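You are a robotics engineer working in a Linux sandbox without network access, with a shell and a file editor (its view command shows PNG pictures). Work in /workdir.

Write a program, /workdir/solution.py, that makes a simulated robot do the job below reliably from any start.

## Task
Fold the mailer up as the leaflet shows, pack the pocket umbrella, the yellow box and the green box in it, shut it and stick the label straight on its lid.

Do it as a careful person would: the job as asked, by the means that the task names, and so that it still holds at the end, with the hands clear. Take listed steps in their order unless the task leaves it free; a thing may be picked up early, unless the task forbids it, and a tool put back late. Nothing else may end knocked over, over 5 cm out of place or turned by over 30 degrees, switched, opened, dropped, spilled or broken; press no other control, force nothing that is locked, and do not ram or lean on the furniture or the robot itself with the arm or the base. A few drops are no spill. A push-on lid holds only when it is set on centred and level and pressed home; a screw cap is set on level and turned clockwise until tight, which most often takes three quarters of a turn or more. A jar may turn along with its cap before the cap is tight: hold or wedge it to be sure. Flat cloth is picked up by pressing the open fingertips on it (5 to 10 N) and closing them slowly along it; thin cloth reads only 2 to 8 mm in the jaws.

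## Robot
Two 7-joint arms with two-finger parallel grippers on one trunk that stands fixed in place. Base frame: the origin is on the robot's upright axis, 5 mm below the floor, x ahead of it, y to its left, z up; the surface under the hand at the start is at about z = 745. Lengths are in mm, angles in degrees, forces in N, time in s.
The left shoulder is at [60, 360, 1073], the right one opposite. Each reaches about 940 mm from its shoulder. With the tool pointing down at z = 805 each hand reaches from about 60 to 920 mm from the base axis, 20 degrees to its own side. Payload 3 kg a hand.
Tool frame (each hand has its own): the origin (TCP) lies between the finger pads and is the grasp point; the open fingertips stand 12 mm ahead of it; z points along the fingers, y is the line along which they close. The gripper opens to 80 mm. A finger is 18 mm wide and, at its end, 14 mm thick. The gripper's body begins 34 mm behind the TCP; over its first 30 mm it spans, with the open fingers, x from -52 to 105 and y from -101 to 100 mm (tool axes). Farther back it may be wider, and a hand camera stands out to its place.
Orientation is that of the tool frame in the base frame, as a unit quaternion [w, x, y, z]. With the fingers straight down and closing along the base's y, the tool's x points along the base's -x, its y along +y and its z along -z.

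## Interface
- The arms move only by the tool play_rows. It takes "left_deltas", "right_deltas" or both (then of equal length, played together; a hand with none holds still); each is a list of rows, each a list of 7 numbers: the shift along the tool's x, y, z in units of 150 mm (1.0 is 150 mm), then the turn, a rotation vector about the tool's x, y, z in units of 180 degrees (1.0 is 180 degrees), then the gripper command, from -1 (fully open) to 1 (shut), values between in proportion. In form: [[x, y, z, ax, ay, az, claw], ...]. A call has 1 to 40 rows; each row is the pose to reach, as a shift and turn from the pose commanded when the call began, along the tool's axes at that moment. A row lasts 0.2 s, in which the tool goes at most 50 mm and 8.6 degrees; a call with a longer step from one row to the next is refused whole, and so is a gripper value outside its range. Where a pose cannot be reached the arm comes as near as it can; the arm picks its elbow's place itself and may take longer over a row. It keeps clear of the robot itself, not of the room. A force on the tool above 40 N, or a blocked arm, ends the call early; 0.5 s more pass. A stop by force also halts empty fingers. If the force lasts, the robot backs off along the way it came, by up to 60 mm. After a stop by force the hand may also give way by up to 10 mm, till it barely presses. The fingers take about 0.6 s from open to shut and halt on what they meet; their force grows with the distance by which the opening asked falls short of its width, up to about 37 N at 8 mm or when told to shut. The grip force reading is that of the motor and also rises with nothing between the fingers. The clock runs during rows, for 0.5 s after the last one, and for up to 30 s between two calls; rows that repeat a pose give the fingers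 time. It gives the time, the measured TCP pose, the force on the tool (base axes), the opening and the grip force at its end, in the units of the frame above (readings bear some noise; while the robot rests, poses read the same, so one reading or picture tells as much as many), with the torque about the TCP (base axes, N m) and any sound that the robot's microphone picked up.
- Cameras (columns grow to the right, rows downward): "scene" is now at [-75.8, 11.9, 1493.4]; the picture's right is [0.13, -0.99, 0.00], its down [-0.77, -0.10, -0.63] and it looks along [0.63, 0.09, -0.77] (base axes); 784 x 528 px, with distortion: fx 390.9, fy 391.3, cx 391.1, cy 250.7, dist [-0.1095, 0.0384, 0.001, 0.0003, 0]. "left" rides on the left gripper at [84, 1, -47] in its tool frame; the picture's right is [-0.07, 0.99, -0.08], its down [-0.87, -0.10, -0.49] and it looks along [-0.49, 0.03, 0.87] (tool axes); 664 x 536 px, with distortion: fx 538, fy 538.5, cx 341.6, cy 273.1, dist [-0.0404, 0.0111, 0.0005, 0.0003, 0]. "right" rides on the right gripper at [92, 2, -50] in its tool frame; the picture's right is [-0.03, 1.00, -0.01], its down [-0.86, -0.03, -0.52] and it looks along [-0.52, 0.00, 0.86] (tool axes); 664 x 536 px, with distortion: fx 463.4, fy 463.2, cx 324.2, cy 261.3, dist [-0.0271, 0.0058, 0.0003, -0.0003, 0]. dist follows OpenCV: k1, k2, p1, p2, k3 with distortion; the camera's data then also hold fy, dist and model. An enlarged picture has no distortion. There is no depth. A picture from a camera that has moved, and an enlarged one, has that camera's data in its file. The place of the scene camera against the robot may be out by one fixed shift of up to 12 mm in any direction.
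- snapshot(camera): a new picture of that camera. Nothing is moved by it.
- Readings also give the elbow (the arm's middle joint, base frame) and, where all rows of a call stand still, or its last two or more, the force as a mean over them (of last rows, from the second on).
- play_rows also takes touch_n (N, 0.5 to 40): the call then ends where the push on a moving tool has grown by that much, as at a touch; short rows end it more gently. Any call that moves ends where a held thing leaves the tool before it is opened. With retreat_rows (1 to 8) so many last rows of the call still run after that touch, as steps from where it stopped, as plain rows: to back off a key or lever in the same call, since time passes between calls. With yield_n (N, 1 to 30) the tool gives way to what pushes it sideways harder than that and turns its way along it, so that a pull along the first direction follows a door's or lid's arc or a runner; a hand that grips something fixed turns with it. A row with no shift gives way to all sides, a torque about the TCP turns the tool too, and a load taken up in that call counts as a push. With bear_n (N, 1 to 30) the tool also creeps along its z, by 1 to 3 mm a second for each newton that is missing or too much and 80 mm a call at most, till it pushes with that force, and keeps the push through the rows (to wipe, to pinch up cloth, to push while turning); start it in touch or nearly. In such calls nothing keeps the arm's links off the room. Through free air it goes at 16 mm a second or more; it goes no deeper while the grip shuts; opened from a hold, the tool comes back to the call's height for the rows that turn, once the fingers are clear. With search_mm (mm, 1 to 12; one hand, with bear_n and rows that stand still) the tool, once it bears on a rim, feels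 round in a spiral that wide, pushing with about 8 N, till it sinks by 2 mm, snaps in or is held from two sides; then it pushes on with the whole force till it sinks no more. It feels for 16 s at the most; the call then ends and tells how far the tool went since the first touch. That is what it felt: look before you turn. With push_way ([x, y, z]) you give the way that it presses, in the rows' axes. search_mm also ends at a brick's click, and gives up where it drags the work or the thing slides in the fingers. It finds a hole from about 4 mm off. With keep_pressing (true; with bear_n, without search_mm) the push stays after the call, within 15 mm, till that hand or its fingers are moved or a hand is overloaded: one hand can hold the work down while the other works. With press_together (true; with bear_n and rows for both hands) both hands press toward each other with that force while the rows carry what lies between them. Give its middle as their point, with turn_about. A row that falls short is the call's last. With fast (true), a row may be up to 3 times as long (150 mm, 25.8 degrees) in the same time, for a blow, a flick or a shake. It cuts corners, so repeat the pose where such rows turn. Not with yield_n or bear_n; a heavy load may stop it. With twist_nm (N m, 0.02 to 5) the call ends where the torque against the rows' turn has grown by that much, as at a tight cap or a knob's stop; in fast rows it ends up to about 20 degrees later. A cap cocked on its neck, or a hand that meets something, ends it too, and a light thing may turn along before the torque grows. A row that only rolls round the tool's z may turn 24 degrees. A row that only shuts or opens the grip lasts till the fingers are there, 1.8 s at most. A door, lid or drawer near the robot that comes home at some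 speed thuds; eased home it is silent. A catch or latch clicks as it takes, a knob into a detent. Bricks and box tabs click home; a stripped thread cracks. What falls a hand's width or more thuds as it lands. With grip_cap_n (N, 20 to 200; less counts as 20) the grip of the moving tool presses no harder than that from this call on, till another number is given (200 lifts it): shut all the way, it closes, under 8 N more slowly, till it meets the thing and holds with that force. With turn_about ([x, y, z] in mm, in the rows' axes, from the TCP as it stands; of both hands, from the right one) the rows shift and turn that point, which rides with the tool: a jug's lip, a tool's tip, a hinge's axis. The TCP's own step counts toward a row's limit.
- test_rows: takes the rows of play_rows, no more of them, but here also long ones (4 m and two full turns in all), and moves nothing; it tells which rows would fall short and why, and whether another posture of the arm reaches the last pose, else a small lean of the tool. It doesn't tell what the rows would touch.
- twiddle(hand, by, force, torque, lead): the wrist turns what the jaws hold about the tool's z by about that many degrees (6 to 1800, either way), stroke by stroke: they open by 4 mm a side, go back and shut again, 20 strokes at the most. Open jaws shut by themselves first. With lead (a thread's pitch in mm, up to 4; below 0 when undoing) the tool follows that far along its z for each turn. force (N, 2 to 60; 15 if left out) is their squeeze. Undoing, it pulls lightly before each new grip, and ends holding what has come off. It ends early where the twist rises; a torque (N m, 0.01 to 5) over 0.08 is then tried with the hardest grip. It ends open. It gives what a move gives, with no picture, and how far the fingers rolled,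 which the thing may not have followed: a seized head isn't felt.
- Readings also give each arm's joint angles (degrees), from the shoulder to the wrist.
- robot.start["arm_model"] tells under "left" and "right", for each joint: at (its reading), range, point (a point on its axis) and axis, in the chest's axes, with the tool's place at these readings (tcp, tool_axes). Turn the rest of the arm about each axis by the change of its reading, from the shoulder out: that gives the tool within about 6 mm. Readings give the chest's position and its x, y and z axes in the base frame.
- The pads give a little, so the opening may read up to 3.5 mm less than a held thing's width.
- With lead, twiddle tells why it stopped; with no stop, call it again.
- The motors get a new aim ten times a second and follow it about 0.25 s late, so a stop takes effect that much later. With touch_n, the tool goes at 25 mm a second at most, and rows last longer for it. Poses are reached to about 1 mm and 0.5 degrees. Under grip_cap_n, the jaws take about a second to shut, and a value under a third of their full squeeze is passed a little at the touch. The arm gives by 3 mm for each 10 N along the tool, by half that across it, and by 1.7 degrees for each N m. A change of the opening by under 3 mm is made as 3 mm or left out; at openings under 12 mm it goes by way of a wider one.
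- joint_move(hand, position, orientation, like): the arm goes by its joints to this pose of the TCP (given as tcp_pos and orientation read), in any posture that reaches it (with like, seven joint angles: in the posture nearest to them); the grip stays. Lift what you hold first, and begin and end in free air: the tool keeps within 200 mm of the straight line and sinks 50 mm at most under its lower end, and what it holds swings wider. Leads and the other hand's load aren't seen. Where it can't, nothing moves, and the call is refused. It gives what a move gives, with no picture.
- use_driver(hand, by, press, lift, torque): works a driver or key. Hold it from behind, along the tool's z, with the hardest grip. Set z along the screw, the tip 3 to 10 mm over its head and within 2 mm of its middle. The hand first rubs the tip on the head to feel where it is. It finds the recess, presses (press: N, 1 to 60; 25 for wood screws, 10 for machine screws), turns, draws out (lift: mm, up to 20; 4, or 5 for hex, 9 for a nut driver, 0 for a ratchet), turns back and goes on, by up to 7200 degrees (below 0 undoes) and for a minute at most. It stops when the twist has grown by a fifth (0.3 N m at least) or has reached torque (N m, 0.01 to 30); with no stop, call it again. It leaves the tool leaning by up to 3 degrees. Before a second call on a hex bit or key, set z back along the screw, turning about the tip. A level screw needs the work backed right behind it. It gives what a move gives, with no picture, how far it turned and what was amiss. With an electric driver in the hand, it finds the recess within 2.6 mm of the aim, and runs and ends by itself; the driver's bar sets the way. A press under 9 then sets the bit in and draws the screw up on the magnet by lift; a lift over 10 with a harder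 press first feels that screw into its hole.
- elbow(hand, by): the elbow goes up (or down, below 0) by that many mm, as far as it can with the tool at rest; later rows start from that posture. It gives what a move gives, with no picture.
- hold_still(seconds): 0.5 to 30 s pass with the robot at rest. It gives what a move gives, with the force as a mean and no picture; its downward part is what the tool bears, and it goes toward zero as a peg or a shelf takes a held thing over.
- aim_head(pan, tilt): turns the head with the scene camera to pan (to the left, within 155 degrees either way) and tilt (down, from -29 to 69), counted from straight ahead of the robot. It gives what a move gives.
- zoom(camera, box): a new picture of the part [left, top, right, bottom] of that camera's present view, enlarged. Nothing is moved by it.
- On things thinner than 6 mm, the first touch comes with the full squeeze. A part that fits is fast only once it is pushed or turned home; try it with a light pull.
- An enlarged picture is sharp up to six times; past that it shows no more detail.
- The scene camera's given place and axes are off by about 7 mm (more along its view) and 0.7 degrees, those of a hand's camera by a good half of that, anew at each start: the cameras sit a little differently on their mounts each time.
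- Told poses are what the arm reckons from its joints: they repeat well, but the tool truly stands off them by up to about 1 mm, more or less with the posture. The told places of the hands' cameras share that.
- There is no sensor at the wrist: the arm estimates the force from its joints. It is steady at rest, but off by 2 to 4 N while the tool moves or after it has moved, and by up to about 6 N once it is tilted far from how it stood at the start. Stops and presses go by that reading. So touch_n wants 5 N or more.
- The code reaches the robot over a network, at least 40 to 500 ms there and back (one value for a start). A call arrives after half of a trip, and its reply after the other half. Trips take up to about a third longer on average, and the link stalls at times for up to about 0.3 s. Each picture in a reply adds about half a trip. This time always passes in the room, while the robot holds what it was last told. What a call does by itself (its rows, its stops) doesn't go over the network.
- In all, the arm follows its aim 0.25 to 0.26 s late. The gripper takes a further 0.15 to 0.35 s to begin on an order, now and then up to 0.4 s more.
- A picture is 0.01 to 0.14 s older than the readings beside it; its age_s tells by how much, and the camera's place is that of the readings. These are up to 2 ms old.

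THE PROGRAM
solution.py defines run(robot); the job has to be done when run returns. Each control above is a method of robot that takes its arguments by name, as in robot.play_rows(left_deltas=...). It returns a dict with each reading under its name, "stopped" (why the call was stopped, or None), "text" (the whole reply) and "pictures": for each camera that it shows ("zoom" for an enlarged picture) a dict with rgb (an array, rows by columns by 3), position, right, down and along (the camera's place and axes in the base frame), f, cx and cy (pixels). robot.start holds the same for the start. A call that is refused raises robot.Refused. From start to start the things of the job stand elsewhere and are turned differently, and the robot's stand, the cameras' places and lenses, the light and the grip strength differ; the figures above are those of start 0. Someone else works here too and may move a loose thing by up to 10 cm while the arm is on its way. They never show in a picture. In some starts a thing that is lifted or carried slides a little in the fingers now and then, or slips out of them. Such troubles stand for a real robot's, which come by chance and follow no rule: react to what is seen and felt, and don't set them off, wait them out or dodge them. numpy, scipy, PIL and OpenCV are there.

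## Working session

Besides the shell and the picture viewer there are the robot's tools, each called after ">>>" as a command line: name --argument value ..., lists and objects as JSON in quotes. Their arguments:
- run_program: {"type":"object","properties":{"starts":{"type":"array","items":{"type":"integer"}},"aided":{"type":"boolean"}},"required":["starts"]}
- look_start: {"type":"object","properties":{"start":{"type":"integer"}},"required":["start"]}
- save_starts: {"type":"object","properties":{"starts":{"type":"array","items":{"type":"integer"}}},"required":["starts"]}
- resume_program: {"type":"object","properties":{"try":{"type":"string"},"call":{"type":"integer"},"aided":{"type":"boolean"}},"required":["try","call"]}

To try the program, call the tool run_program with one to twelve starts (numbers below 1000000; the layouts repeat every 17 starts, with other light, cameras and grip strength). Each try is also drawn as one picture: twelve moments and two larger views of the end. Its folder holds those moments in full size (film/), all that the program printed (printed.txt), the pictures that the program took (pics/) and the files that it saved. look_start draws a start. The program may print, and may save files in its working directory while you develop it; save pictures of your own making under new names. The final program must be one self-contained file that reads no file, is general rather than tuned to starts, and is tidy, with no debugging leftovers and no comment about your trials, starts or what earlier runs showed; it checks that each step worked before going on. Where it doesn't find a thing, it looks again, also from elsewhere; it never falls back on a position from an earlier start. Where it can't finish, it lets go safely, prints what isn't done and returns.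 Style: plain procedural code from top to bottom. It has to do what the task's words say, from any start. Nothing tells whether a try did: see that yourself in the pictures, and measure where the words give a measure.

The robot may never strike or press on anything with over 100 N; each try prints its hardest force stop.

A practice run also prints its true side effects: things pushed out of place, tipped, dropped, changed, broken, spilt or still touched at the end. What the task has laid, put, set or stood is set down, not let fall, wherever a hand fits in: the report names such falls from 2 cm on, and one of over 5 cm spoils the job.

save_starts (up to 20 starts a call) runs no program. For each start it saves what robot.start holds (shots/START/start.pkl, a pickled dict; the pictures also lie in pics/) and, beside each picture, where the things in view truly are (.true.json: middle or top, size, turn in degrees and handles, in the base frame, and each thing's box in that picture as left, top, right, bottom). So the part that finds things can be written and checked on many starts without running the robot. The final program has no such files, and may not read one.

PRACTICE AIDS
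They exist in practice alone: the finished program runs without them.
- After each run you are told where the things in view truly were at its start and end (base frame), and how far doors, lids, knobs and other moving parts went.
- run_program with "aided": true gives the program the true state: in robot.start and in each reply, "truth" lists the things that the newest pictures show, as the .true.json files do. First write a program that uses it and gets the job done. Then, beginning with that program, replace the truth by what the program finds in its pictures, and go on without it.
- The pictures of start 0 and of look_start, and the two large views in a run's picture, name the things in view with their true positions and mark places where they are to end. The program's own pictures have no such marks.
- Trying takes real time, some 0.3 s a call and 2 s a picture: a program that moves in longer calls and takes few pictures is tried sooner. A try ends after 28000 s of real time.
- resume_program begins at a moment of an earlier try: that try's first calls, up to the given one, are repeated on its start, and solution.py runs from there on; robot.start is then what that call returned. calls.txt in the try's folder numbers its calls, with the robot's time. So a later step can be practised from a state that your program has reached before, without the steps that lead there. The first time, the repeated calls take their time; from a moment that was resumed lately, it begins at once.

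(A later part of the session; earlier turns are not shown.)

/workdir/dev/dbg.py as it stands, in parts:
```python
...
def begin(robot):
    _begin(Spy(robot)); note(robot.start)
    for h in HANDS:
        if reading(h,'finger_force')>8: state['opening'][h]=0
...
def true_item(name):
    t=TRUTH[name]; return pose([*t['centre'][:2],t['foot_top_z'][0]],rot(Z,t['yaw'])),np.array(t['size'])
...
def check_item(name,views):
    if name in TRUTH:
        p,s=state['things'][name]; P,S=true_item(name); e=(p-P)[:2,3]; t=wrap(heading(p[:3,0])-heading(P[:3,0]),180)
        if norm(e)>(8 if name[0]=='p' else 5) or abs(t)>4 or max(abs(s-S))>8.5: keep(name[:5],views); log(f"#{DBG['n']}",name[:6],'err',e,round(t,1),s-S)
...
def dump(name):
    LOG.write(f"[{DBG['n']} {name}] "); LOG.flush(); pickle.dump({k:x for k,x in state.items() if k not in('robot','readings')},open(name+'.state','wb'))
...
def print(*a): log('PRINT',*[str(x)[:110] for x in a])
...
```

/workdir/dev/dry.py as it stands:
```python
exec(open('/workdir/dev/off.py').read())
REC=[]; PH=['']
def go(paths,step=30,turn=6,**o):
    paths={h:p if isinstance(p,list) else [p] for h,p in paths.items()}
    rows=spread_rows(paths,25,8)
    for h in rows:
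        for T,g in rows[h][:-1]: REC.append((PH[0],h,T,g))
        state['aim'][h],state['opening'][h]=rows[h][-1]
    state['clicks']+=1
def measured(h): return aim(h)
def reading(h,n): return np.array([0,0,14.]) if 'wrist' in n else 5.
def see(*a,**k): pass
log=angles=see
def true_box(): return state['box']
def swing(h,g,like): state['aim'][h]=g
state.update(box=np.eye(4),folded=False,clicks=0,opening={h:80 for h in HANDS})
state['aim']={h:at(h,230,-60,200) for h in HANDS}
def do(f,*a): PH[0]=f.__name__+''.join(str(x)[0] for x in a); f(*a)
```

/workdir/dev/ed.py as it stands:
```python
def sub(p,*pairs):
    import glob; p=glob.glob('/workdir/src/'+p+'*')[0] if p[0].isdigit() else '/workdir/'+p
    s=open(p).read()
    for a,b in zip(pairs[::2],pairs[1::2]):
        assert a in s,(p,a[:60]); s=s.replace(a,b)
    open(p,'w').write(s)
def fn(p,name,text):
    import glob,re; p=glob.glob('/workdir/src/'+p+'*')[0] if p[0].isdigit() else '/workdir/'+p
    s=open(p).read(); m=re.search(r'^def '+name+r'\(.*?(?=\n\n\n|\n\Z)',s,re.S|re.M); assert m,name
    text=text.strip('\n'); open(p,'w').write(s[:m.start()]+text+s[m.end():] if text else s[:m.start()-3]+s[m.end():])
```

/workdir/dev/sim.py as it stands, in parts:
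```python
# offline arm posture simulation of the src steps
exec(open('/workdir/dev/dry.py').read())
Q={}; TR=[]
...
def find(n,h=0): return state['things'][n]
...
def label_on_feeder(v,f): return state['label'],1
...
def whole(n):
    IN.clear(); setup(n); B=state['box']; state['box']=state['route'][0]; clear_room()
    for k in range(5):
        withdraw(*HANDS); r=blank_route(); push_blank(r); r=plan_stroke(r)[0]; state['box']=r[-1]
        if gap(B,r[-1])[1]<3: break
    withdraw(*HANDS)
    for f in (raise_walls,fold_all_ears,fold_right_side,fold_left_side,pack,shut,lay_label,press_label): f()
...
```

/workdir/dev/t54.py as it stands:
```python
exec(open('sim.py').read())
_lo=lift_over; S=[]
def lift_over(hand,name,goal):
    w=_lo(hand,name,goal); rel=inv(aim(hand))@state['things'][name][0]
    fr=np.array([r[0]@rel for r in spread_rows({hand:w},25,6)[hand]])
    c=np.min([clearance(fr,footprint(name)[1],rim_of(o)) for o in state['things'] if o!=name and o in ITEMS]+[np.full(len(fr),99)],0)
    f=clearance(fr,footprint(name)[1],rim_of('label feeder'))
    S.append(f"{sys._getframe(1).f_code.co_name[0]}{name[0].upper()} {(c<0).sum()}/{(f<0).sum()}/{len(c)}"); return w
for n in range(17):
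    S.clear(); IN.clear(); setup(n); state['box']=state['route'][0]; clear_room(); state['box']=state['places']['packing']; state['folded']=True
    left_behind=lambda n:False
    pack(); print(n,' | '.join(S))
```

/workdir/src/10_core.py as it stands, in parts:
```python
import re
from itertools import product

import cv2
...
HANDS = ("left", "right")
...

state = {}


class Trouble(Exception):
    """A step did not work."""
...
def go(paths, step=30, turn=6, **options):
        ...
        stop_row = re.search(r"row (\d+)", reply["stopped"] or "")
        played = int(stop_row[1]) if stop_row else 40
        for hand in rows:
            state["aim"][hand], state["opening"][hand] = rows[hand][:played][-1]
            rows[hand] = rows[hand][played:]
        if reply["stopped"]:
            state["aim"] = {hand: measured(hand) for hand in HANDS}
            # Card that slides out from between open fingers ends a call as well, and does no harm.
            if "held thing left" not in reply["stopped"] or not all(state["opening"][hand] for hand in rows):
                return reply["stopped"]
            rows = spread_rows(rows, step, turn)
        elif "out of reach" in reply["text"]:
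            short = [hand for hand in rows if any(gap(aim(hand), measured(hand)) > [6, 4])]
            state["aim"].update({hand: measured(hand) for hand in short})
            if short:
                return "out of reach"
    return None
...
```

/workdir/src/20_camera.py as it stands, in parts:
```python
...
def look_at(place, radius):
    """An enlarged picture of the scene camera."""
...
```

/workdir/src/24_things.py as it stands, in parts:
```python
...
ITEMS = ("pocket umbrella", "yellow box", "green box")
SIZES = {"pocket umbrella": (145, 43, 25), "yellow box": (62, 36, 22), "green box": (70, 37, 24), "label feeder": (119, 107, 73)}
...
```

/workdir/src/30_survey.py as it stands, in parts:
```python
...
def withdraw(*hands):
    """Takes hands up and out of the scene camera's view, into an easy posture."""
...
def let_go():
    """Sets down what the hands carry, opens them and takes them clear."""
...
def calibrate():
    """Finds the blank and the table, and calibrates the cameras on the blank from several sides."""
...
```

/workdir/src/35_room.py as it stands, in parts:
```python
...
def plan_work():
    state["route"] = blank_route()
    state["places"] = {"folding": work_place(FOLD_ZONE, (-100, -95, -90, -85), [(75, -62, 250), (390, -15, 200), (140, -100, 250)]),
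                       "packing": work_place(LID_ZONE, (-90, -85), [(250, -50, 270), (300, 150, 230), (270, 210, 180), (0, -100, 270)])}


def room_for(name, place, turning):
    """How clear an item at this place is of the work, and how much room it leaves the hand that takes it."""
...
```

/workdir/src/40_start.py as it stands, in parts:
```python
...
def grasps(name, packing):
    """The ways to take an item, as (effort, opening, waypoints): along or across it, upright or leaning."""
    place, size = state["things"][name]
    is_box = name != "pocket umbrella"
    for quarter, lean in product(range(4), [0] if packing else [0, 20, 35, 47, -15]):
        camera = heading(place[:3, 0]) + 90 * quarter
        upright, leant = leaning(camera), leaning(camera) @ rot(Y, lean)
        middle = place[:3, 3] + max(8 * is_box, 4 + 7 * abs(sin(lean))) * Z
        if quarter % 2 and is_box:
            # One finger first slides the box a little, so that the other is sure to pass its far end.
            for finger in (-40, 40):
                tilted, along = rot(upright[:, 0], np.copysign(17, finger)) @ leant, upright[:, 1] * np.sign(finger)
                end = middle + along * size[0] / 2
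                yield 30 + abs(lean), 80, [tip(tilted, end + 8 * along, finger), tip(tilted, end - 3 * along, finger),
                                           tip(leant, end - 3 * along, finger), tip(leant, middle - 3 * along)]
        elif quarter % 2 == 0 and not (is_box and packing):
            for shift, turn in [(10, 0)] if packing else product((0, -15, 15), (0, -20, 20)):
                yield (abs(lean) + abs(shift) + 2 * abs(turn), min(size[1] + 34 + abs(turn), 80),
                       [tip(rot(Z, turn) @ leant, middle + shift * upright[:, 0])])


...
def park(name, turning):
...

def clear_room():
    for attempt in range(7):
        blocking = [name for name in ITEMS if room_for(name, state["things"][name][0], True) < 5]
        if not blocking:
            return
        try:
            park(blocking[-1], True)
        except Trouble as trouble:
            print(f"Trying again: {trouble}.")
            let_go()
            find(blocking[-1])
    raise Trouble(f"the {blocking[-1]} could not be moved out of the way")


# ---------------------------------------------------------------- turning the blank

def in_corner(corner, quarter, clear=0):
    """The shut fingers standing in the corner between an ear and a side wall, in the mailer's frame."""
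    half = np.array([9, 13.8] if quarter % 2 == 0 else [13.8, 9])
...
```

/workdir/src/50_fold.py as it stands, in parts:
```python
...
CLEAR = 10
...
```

>>> resume_program --try "126_start148" --call 123 --aided true

```text
start 148: the program ran to its end; ended at 353 s after 50 calls; force stops 0; side effects: um box front is still touched; picture: runs/135_start148/film.png
truly, at the start (base frame, mm): mailer middle [644.0, -81.0, 750.0], turned 70.0 degrees; pocket umbrella middle [554.0, 376.0, 762.0], turned -14.0 degrees; mailer inside top [640.0, -79.0, 752.0], turned 70.0 degrees; yellow box middle [574.0, 222.0, 760.0], turned 81.0 degrees; green box middle [447.0, -356.0, 760.0], turned -126.0 degrees; label middle [537.0, -423.0, 824.0], turned -80.0 degrees; label feeder middle [574.0, -416.0, 786.0], turned -80.0 degrees; mailer right lid wing middle [514.0, 89.0, 750.0], turned to 0.0 degrees (shut 90.0, open 0.0); mailer right back ear middle [605.0, 70.0, 750.0], turned to 0.0 degrees (shut 90.0, open 0.0); mailer left inner wall middle [575.0, -265.0, 750.0], turned to 0.0 degrees (shut 90.0, open 0.0); mailer tuck flap middle [396.0, 12.0, 750.0], turned to -0.0 degrees (shut 90.0, open 0.0); mailer lid middle [476.0, -18.0, 750.0], turned to -0.0 degrees (shut 90.0, open 0.0); mailer left wall top middle [586.0, -235.0, 750.0], turned to 0.0 degrees (shut 90.0, open 0.0); mailer left outer wall middle [598.0, -205.0, 750.0], turned to 0.0 degrees (shut 90.0, open 0.0); mailer back wall middle [559.0, -49.0, 750.0], turned to -0.0 degrees (shut 90.0, open 0.0); mailer right wall top middle [702.0, 74.0, 750.0], turned to 0.0 degrees (shut 90.0, open 0.0)
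truly, at the end (base frame, mm): mailer middle [523.0, 49.0, 751.0], turned -90.0 degrees; pocket umbrella middle [548.0, 445.0, 762.0], turned -14.0 degrees; mailer inside top [527.0, 49.0, 752.0], turned -90.0 degrees; yellow box middle [702.0, 325.0, 760.0], turned 81.0 degrees; green box middle [782.0, -419.0, 760.0], turned -125.0 degrees; label middle [537.0, -423.0, 824.0], turned -80.0 degrees; mailer left front ear middle [486.0, 153.0, 780.0], turned to 81.4 degrees (shut 90.0, open 0.0); mailer front wall middle [460.0, 49.0, 780.0], turned to 87.3 degrees (shut 90.0, open 0.0); mailer left outer wall middle [522.0, 182.0, 751.0], turned to 0.3 degrees (shut 90.0, open 0.0); mailer right front ear middle [488.0, -54.0, 780.0], turned to 82.9 degrees (shut 90.0, open 0.0); mailer left wall top middle [522.0, 214.0, 751.0], turned to 0.0 degrees (shut 90.0, open 0.0); mailer left back ear middle [583.0, 154.0, 789.0], turned to 80.8 degrees (shut 90.0, open 0.0); mailer right wall top middle [524.0, -116.0, 751.0], turned to 0.1 degrees (shut 90.0, open 0.0); mailer right outer wall middle [523.0, -83.0, 751.0], turned to 0.4 degrees (shut 90.0, open 0.0); mailer left inner wall middle [522.0, 246.0, 751.0], turned to 0.0 degrees (shut 90.0, open 0.0); mailer right inner wall middle [524.0, -148.0, 751.0], turned to 0.0 degrees (shut 90.0, open 0.0)
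truly, parts that move: mailer right lid wing turns from 90 (shut) to 0 (open) degrees: 0 at the start, 0 to 0.4 on the way, 0.4 at the end; mailer right back ear turns from 90 (shut) to 0 (open) degrees: 0 at the start, 0 to 156.7 on the way, 81.2 at the end; mailer left inner wall turns from 90 (shut) to 0 (open) degrees: 0 at the start, 0 to 0 on the way, 0 at the end; mailer tuck flap turns from 90 (shut) to 0 (open) degrees: -0 at the start, -0 to -0 on the way, 0 at the end; mailer lid turns from 90 (shut) to 0 (open) degrees: -0 at the start, -0.2 to 1.7 on the way, -0.2 at the end; mailer left wall top turns from 90 (shut) to 0 (open) degrees: 0 at the start, 0 to 0 on the way, 0 at the end; mailer left outer wall turns from 90 (shut) to 0 (open) degrees: 0 at the start, -0.1 to 0.3 on the way, 0.3 at the end; mailer back wall turns from 90 (shut) to 0 (open) degrees: -0 at the start, -0 to 70 on the way, 47.1 at the end
```

```bash
cd /workdir && dev/lg | grep -v "^left_\|^right_\|^chest\|^head"
```

```text
/workdir/runs/135_start148
[496.  71. 749. -90.]
 #6 raise_walls l e[0.9 0.2] F[ 1 -1  0] g79.9  
 #7 raise_walls l e[5.1 0.3] F[-4  2 13] g79.9  
 #10 raise_walls r e[0.5 0.3] F[ 2  0 -1] g79.9  
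 #11 raise_walls r e[1.3 0.1] F[-3 -1 -2] g79.9  
 #12 raise_walls r e[1.2 0.2] F[ 1 -1 -1] g39.2  
 #13 raise_walls r e[0.6 0.2] F[-1 -4  0] g9.5  
 #14 pinch r e[0.9 0.1] F[ 0 -2  0] g3.0  
 #15 raise_walls r e[2.2 0.6] F[-8 -5  0] g3.0  
 #16 raise_walls l e[0.9 0.3] F[1 0 0] g79.9  
 #17 raise_walls r e[1.7 0.4] F[1 2 4] g3.0  
insp pinch [-75.2   0.   16.3] [0.9 1.7 3.5] 3.0 [8]
 #19 raise_walls r e[1.  0.2] F[2 0 1] g3.0  
insp pinch [-75.2  -0.4  16.5] [1.5 0.1 1.1] 3.0 [84, 49]
 #21 slide_to r e[1.2 0.3] F[1 0 0] g3.0  
 #23 set_down r e[2.  0.3] F[2 1 2] g3.0  
insp 0.44 [0.1 0.2 0. ] [ 0.  -0.2  0. ] [51]
 #26 ready l e[0.9 0.4] F[2 2 1] g79.9  
swivel left [-13.   32.7  18.1 121.8  51.3  43.3  49. ]
 #28 fold_ears l e[1.  0.4] F[0 2 0] g79.9  
 #29 fold_ears l e[0.9 0.3] F[1 2 0] g51.6  
 #30 fold_ears l e[0.7 0.2] F[-1  2  1] g13.8  
 #31 fold_ears l e[0.4 0.3] F[0 0 0] g59.7  
 #32 fold_ears l e[1.3 0.4] F[1 2 0] g59.7  
 #33 fold_ears l e[1.3 0.4] F[2 0 0] g59.7  
 #35 ready l e[1.  0.2] F[0 1 1] g24.0  
 #36 take_front_wall l e[0.9 0.2] F[0 1 1] g24.0  
 #37 pinch l e[0.9 0.2] F[2 1 0] g3.0  
 #38 leave_front_wall r e[0.7 0.3] F[ 1 -1  0] g3.0  
 #39 leave_front_wall r e[1.  0.4] F[ 1 -1  0] g24.0  
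 #40 leave_front_wall r e[0.4 0.4] F[ 1  0 -1] g24.0  
 #42 ready r e[1.  0.2] F[ 2 -2  1] g79.7  
swivel right [ -8.7  35.8  25.3 119.7  53.7  35.2  55. ]
 #44 fold_ears r e[1.4 0.3] F[2 1 1] g79.7  
 #45 fold_ears r e[1.7 0.3] F[ 2 -2  1] g50.5  
 #46 fold_ears r e[1.4 0.5] F[ 1 -1 -1] g13.8  
 #47 fold_ears r e[1.4 0.5] F[2 0 0] g59.9  
 #48 fold_ears r e[1.2 0.4] F[ 2  0 -2] g59.9  
 #49 fold_ears r e[0.8 0.3] F[ 1  1 -2] g59.9  
#51 pic 02ears b=47.1 f=87.3 beR=81.2 feR=82.9 ('at', [0, 0, 0], 0)
```

```bash
cd /workdir && grep -H "held thing" runs/09[0-9]*/log.txt runs/1*/log.txt runs/126*/printed.txt | cut -c1-190; cd dev; python3 t54.py
```

```text
runs/097_start4/log.txt:[199 fold_left_side] [231 fold_right_side]  #250 bring l e[147.2  56.5] F[0 0 0] g11.8[-17  23  11 135 -13  22 -28] stopped in row 17 (left hand): the held thing left
runs/097_start4/log.txt:EXC Trouble('the left arm stopped: stopped in row 17 (left hand): the held thing left the tool; the commanded pose is now the measured one') [('run', 1585), ('steps',
runs/097_start5/log.txt: #174 roll_side l e[3.1 0.6] F[ 0 -1  0] g28.1[ 56  31 -21 130  35  21   5] stopped in row 6 (left hand): the held thing left  
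runs/097_start5/log.txt:EXC Trouble('the left arm stopped: stopped in row 6 (left hand): the held thing left the tool; the commanded pose is now the measured one') [('run', 1585), ('steps', 
runs/109_start8/log.txt:[175 fold_left_side] [209 fold_right_side]  #257 bring l e[201.3  34.2] F[1 2 2] g48.3[ 19  12 -24 158  21  14 -20] stopped in row 6 (left hand): the held thing left 
runs/109_start8/log.txt:PRINT Trying again: the left arm stopped: stopped in row 6 (left hand): the held thing left the tool; the commanded 
runs/111_start10/log.txt:[40 survey]  #51 park l e[86.3  0.4] F[ 0  1 -3] g23.5[  0  21   3 128  15  16 -33] stopped in row 33 (left hand): the held thing left ['heard: thud']
runs/111_start10/log.txt:PRINT Trying again: the left arm stopped: stopped in row 33 (left hand): the held thing left the tool; the commanded
runs/111_start13/log.txt:[40 survey]  #51 park l e[105.1   0.4] F[2 0 1] g23.4[  7  31   1 119   0  29 -50] stopped in row 4 (left hand): the held thing left  
runs/111_start13/log.txt:PRINT Trying again: the left arm stopped: stopped in row 4 (left hand): the held thing left the tool; the commanded 
runs/112_start6/log.txt: #59 park l e[44.2  1.8] F[-1 -2 -1] g29.3[ -9   8  -3 157   0  16 -74] stopped in row 9 (left hand): the held thing left  
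runs/112_start6/log.txt:PRINT Trying again: the left arm stopped: stopped in row 9 (left hand): the held thing left the tool; the commanded 
runs/118_start12/log.txt: #326 bring l e[230.1   9.9] F[ 2 -1 -1] g29.9[  4  32  -1 114   1  32 -17] stopped in row 8 (left hand): the held thing left  
runs/118_start12/log.txt:PRINT Trying again: the left arm stopped: stopped in row 8 (left hand): the held thing left the tool; the commanded 
runs/118_start6/log.txt:[98 turn_blank] [114 raise_walls] [172 fold_left_side] [206 fold_right_side]  #255 pack_box l e[144.4  19.4] F[0 0 0] g38.4[-33  22  56 142 -27  26  30] stopped in ro
runs/118_start6/log.txt:PRINT Trying again: the left arm stopped: stopped in row 4 (left hand): the held thing left the tool; the commanded 
runs/123_start108/log.txt:[217 fold_left_side]  #238 bring l e[34.9  0.4] F[ 0  0 -2] g31.0[  4  11   9 146  -4  22 -74] stopped in row 13 (left hand): the held thing left 
runs/123_start108/log.txt:PRINT Trying again: the left arm stopped: stopped in row 13 (left hand): the held thing left the tool; the commanded
runs/125_start120/log.txt:[197 fold_left_side]  #246 bring l e[177.   44.7] F[1 1 0] g0.0[  4  28  -1 124   0  27 -74] stopped in row 7 (left hand): the held thing left  
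runs/125_start120/log.txt:PRINT Trying again: the left arm stopped: stopped in row 7 (left hand): the held thing left the tool; the commanded 
runs/126_start152/printed.txt:Trying again: the left arm stopped: stopped in row 10 (left hand): the held thing left the tool; the commanded pose is now the measured one.Traceback (most recent call last):
  File "/workdir/dev/t54.py", line 12, in <module>
    pack(); print(n,' | '.join(S))
    ~~~~^^
  File "<string>", line 73, in pack
  File "<string>", line 58, in pack_umbrella
  File "<string>", line 19, in pack_umbrella
  File "<string>", line 169, in take_front_wall
  File "<string>", line 17, in ready
TypeError: 'float' object is not subscriptable
```

View /workdir/runs/126_start152/film.png

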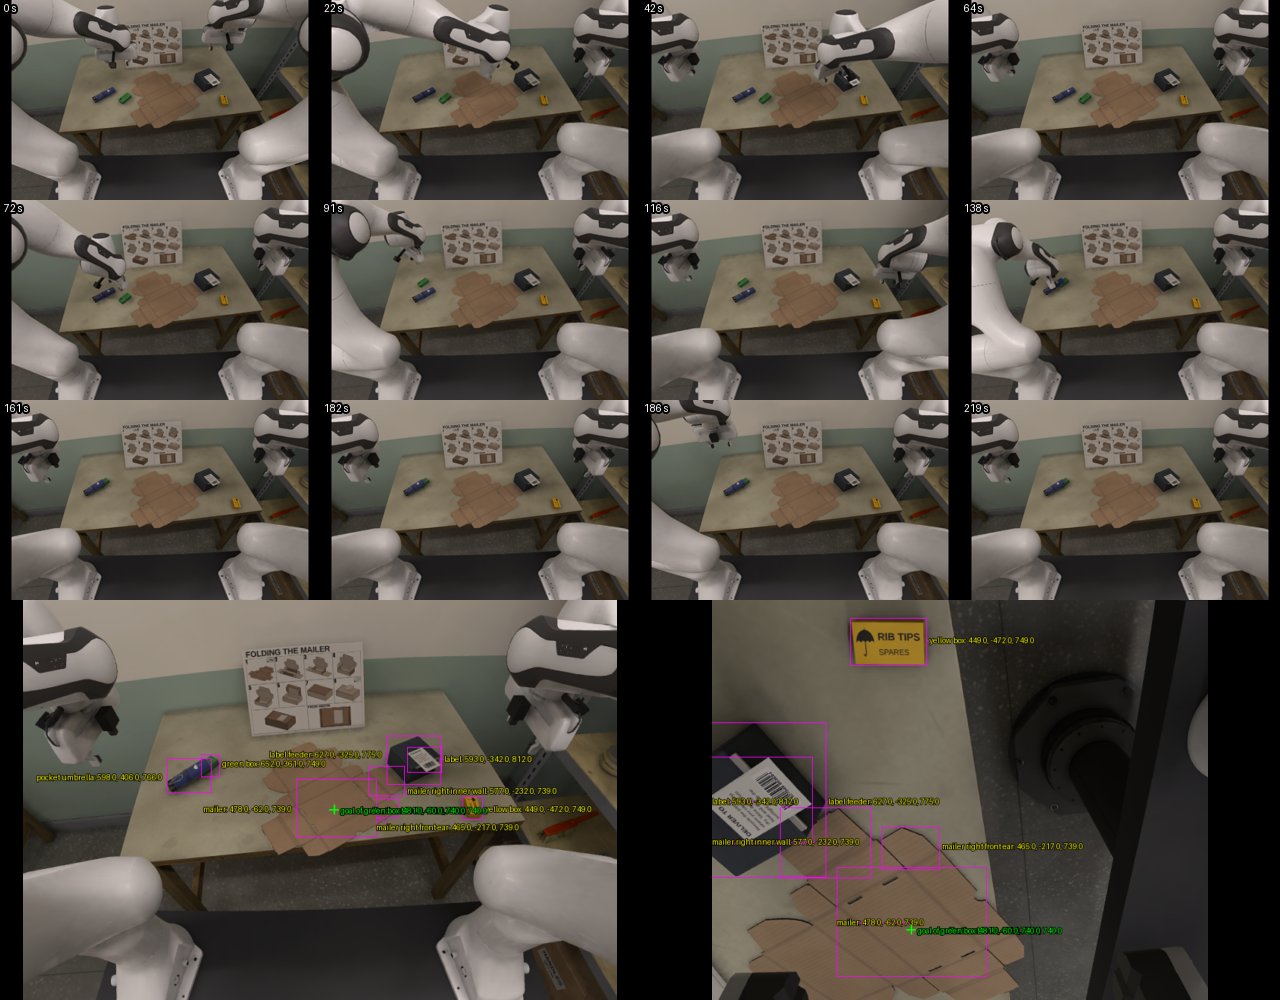

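```bash
cd /workdir && python3 - <<'E'
exec(open('/workdir/dev/ed.py').read())
fn('40','clear_room','''
def clear_room():
    queue = list(ITEMS[::-1])
    for attempt in range(9):
        blocking = [name for name in queue if room_for(name, state["things"][name][0], True) < 5]
        if not blocking:
            return
        try:
            park(blocking[0], True)
        except Trouble as trouble:
            print(f"Trying again: {trouble}.")
            let_go()
            # What has slipped may lie on its neighbours and goes first; what could not be taken waits for them.
            queue.sort(key=lambda name: (name == blocking[0]) != (SLIPPED in str(trouble)))
            with suppress(Trouble):
                find(blocking[0])
    raise Trouble(f"the {blocking[0]} could not be moved out of the way")
''')
sub('40','product((0, -15, 15), (0, -20, 20))','product((0, -15, 15) + (-50, 50) * (not is_box), (0, -20, 20))')
sub('10','import re\n','import re\nfrom contextlib import suppress\n','\nstate = {}','SLIPPED = "held thing left"\n\nstate = {}','if "held thing left" not in','if SLIPPED not in')
sub('dev/dry.py',"if 'wrist' in n else 5.","if 'wrist' in n else np.zeros(7) if 'joint' in n else 5.")
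open('/workdir/dev/sim.py','a').write('''check_pinch=see
def fit_mailer(v,f,*a): return f,{},1
left_behind=lambda n:False
_tf=tuck_flap
def tuck_flap(l): _tf(l); return True
''')
E
sed -n 66,92p runs/126_start152/calls.txt | tr '\n' ';'
cat > dev/e37.py <<'E'
def run(robot):
    begin(robot); DBG.update(verbose=False,late=1)
    withdraw(*HANDS); calibrate()
    for name in SIZES:
        if name[0]!='g': find(name); check_item(name,[])
    state['things']['green box']=true_item('green box')
    feeder = state["things"]["label feeder"]
    state["label"] = label_on_feeder([look_at(feeder[0][:3, 3] + 60 * Z, 130)], feeder)[0]
    plan_work(); dump('survey'); DBG.update(verbose=True)
    park('pocket umbrella',True)
    clear_room()
E
dev/mk e37
```

```text
66 111.3 s play_rows;67 112.8 s play_rows;68 114.5 s play_rows;69 115.8 s play_rows;70 118.8 s joint_move;71 121.0 s joint_move;72 122.4 s play_rows;73 122.6 s snapshot;74 122.8 s zoom;75 124.7 s play_rows;76 124.8 s snapshot;77 128.0 s play_rows;78 129.1 s play_rows;79 131.8 s play_rows;80 135.2 s play_rows;81 138.2 s play_rows;82 139.7 s play_rows;83 141.5 s play_rows;84 143.2 s play_rows;85 145.1 s play_rows;86 146.6 s play_rows;87 149.0 s joint_move;88 150.1 s joint_move;89 150.3 s snapshot;90 150.7 s zoom;91 153.4 s joint_move;92 155.6 s play_rows;
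```

>>> resume_program --try "126_start152" --call 88 --aided true

```text
start 152: the program ran to its end; ended at 234 s after 49 calls; force stops 0; side effects: none; picture: runs/136_start152/film.png
truly, at the start (base frame, mm): mailer middle [478.0, -62.0, 739.0], turned -60.0 degrees; pocket umbrella middle [548.0, 335.0, 750.0], turned 126.0 degrees; mailer inside top [481.0, -60.0, 740.0], turned -60.0 degrees; yellow box middle [476.0, -403.0, 749.0], turned 175.0 degrees; green box middle [513.0, 198.0, 749.0], turned -43.0 degrees; label middle [593.0, -342.0, 812.0], turned -63.0 degrees; mailer left lid wing middle [576.0, 127.0, 739.0], turned to 0.0 degrees (shut 90.0, open 0.0); mailer left back ear middle [490.0, 93.0, 739.0], turned to 0.0 degrees (shut 90.0, open 0.0); label feeder middle [627.0, -325.0, 775.0], turned -63.0 degrees; mailer lid middle [632.0, 29.0, 739.0], turned to -0.0 degrees (shut 90.0, open 0.0); mailer left inner wall middle [378.0, 107.0, 739.0], turned to 0.0 degrees (shut 90.0, open 0.0); mailer left wall top middle [394.0, 80.0, 739.0], turned to 0.0 degrees (shut 90.0, open 0.0); mailer left outer wall middle [410.0, 52.0, 739.0], turned to 0.0 degrees (shut 90.0, open 0.0); mailer tuck flap middle [706.0, 72.0, 739.0], turned to -0.0 degrees (shut 90.0, open 0.0); mailer right inner wall middle [577.0, -232.0, 739.0], turned to 0.0 degrees (shut 90.0, open 0.0); mailer back wall middle [556.0, -16.0, 739.0], turned to -0.0 degrees (shut 90.0, open 0.0)
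truly, at the end (base frame, mm): mailer middle [478.0, -62.0, 739.0], turned -60.0 degrees; pocket umbrella middle [687.0, 494.0, 750.0], turned 122.0 degrees; mailer inside top [481.0, -60.0, 740.0], turned -60.0 degrees; yellow box middle [449.0, -472.0, 749.0], turned 175.0 degrees; green box middle [653.0, 361.0, 749.0], turned -39.0 degrees; label middle [593.0, -342.0, 812.0], turned -63.0 degrees; mailer left lid wing middle [576.0, 127.0, 739.0], turned to 0.0 degrees (shut 90.0, open 0.0); label feeder middle [627.0, -325.0, 775.0], turned -63.0 degrees; mailer right front ear middle [465.0, -217.0, 739.0], turned to 0.0 degrees (shut 90.0, open 0.0); mailer tuck flap middle [706.0, 72.0, 739.0], turned to -0.0 degrees (shut 90.0, open 0.0); mailer right inner wall middle [578.0, -232.0, 739.0], turned to -0.0 degrees (shut 90.0, open 0.0)
truly, parts that move: mailer left lid wing turns from 90 (shut) to 0 (open) degrees: 0 at the start, 0 to 0 on the way, 0 at the end; mailer left back ear turns from 90 (shut) to 0 (open) degrees: 0 at the start, 0 to 0 on the way, 0 at the end; mailer lid turns from 90 (shut) to 0 (open) degrees: -0 at the start, -0 to -0 on the way, 0 at the end; mailer left inner wall turns from 90 (shut) to 0 (open) degrees: 0 at the start, 0 to 0 on the way, -0 at the end; mailer left wall top turns from 90 (shut) to 0 (open) degrees: 0 at the start, 0 to 0 on the way, -0 at the end; mailer left outer wall turns from 90 (shut) to 0 (open) degrees: 0 at the start, 0 to 0 on the way, 0 at the end; mailer tuck flap turns from 90 (shut) to 0 (open) degrees: -0 at the start, -0 to -0 on the way, -0 at the end; mailer right inner wall turns from 90 (shut) to 0 (open) degrees: 0 at the start, 0 to 0 on the way, -0 at the end
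```

```bash
cd /workdir && dev/lg | grep -v "^left_\|^right_\|^chest\|^head"
```

```text
/workdir/runs/136_start152
#31 pocket err [7.2 3. ] 12.0 [ 1.5 -5.3  3.1]
#35 label  err [5.2 2.6] 0.1 [ -3.3 -10.   -2.6]
[36 survey]  #38 take l e[0.4 0.1] F[-1  0  0] g79.7  
#40 pocket err [ 10.7 -14.3] 2.3 [26.9 -4.5 -1. ]
 #41 take l e[0.5 0.4] F[ 0 -1  1] g79.7  
 #43 take l e[0.2 0.3] F[-2  1  1] g79.7  
 #44 take l e[0.2 0.3] F[-2  1  1] g79.7  
 #45 take l e[0.7 0.4] F[-2  0  1] g45.4  
 #46 park l e[0.9 0.2] F[0 0 0] g45.1  
 #47 park l e[0.7 0.2] F[-1  1  0] g45.1  
 #48 park l e[0.7 0.2] F[-1  1  2] g65.3  
 #49 park l e[0.8 0.2] F[-1 -1  0] g65.3  
```

```bash
cd /workdir
mkdir -p dev/bak/src136 && cp src/*.py dev/bak/src136/ && dev/mk e28
```

```text
(no output)
```

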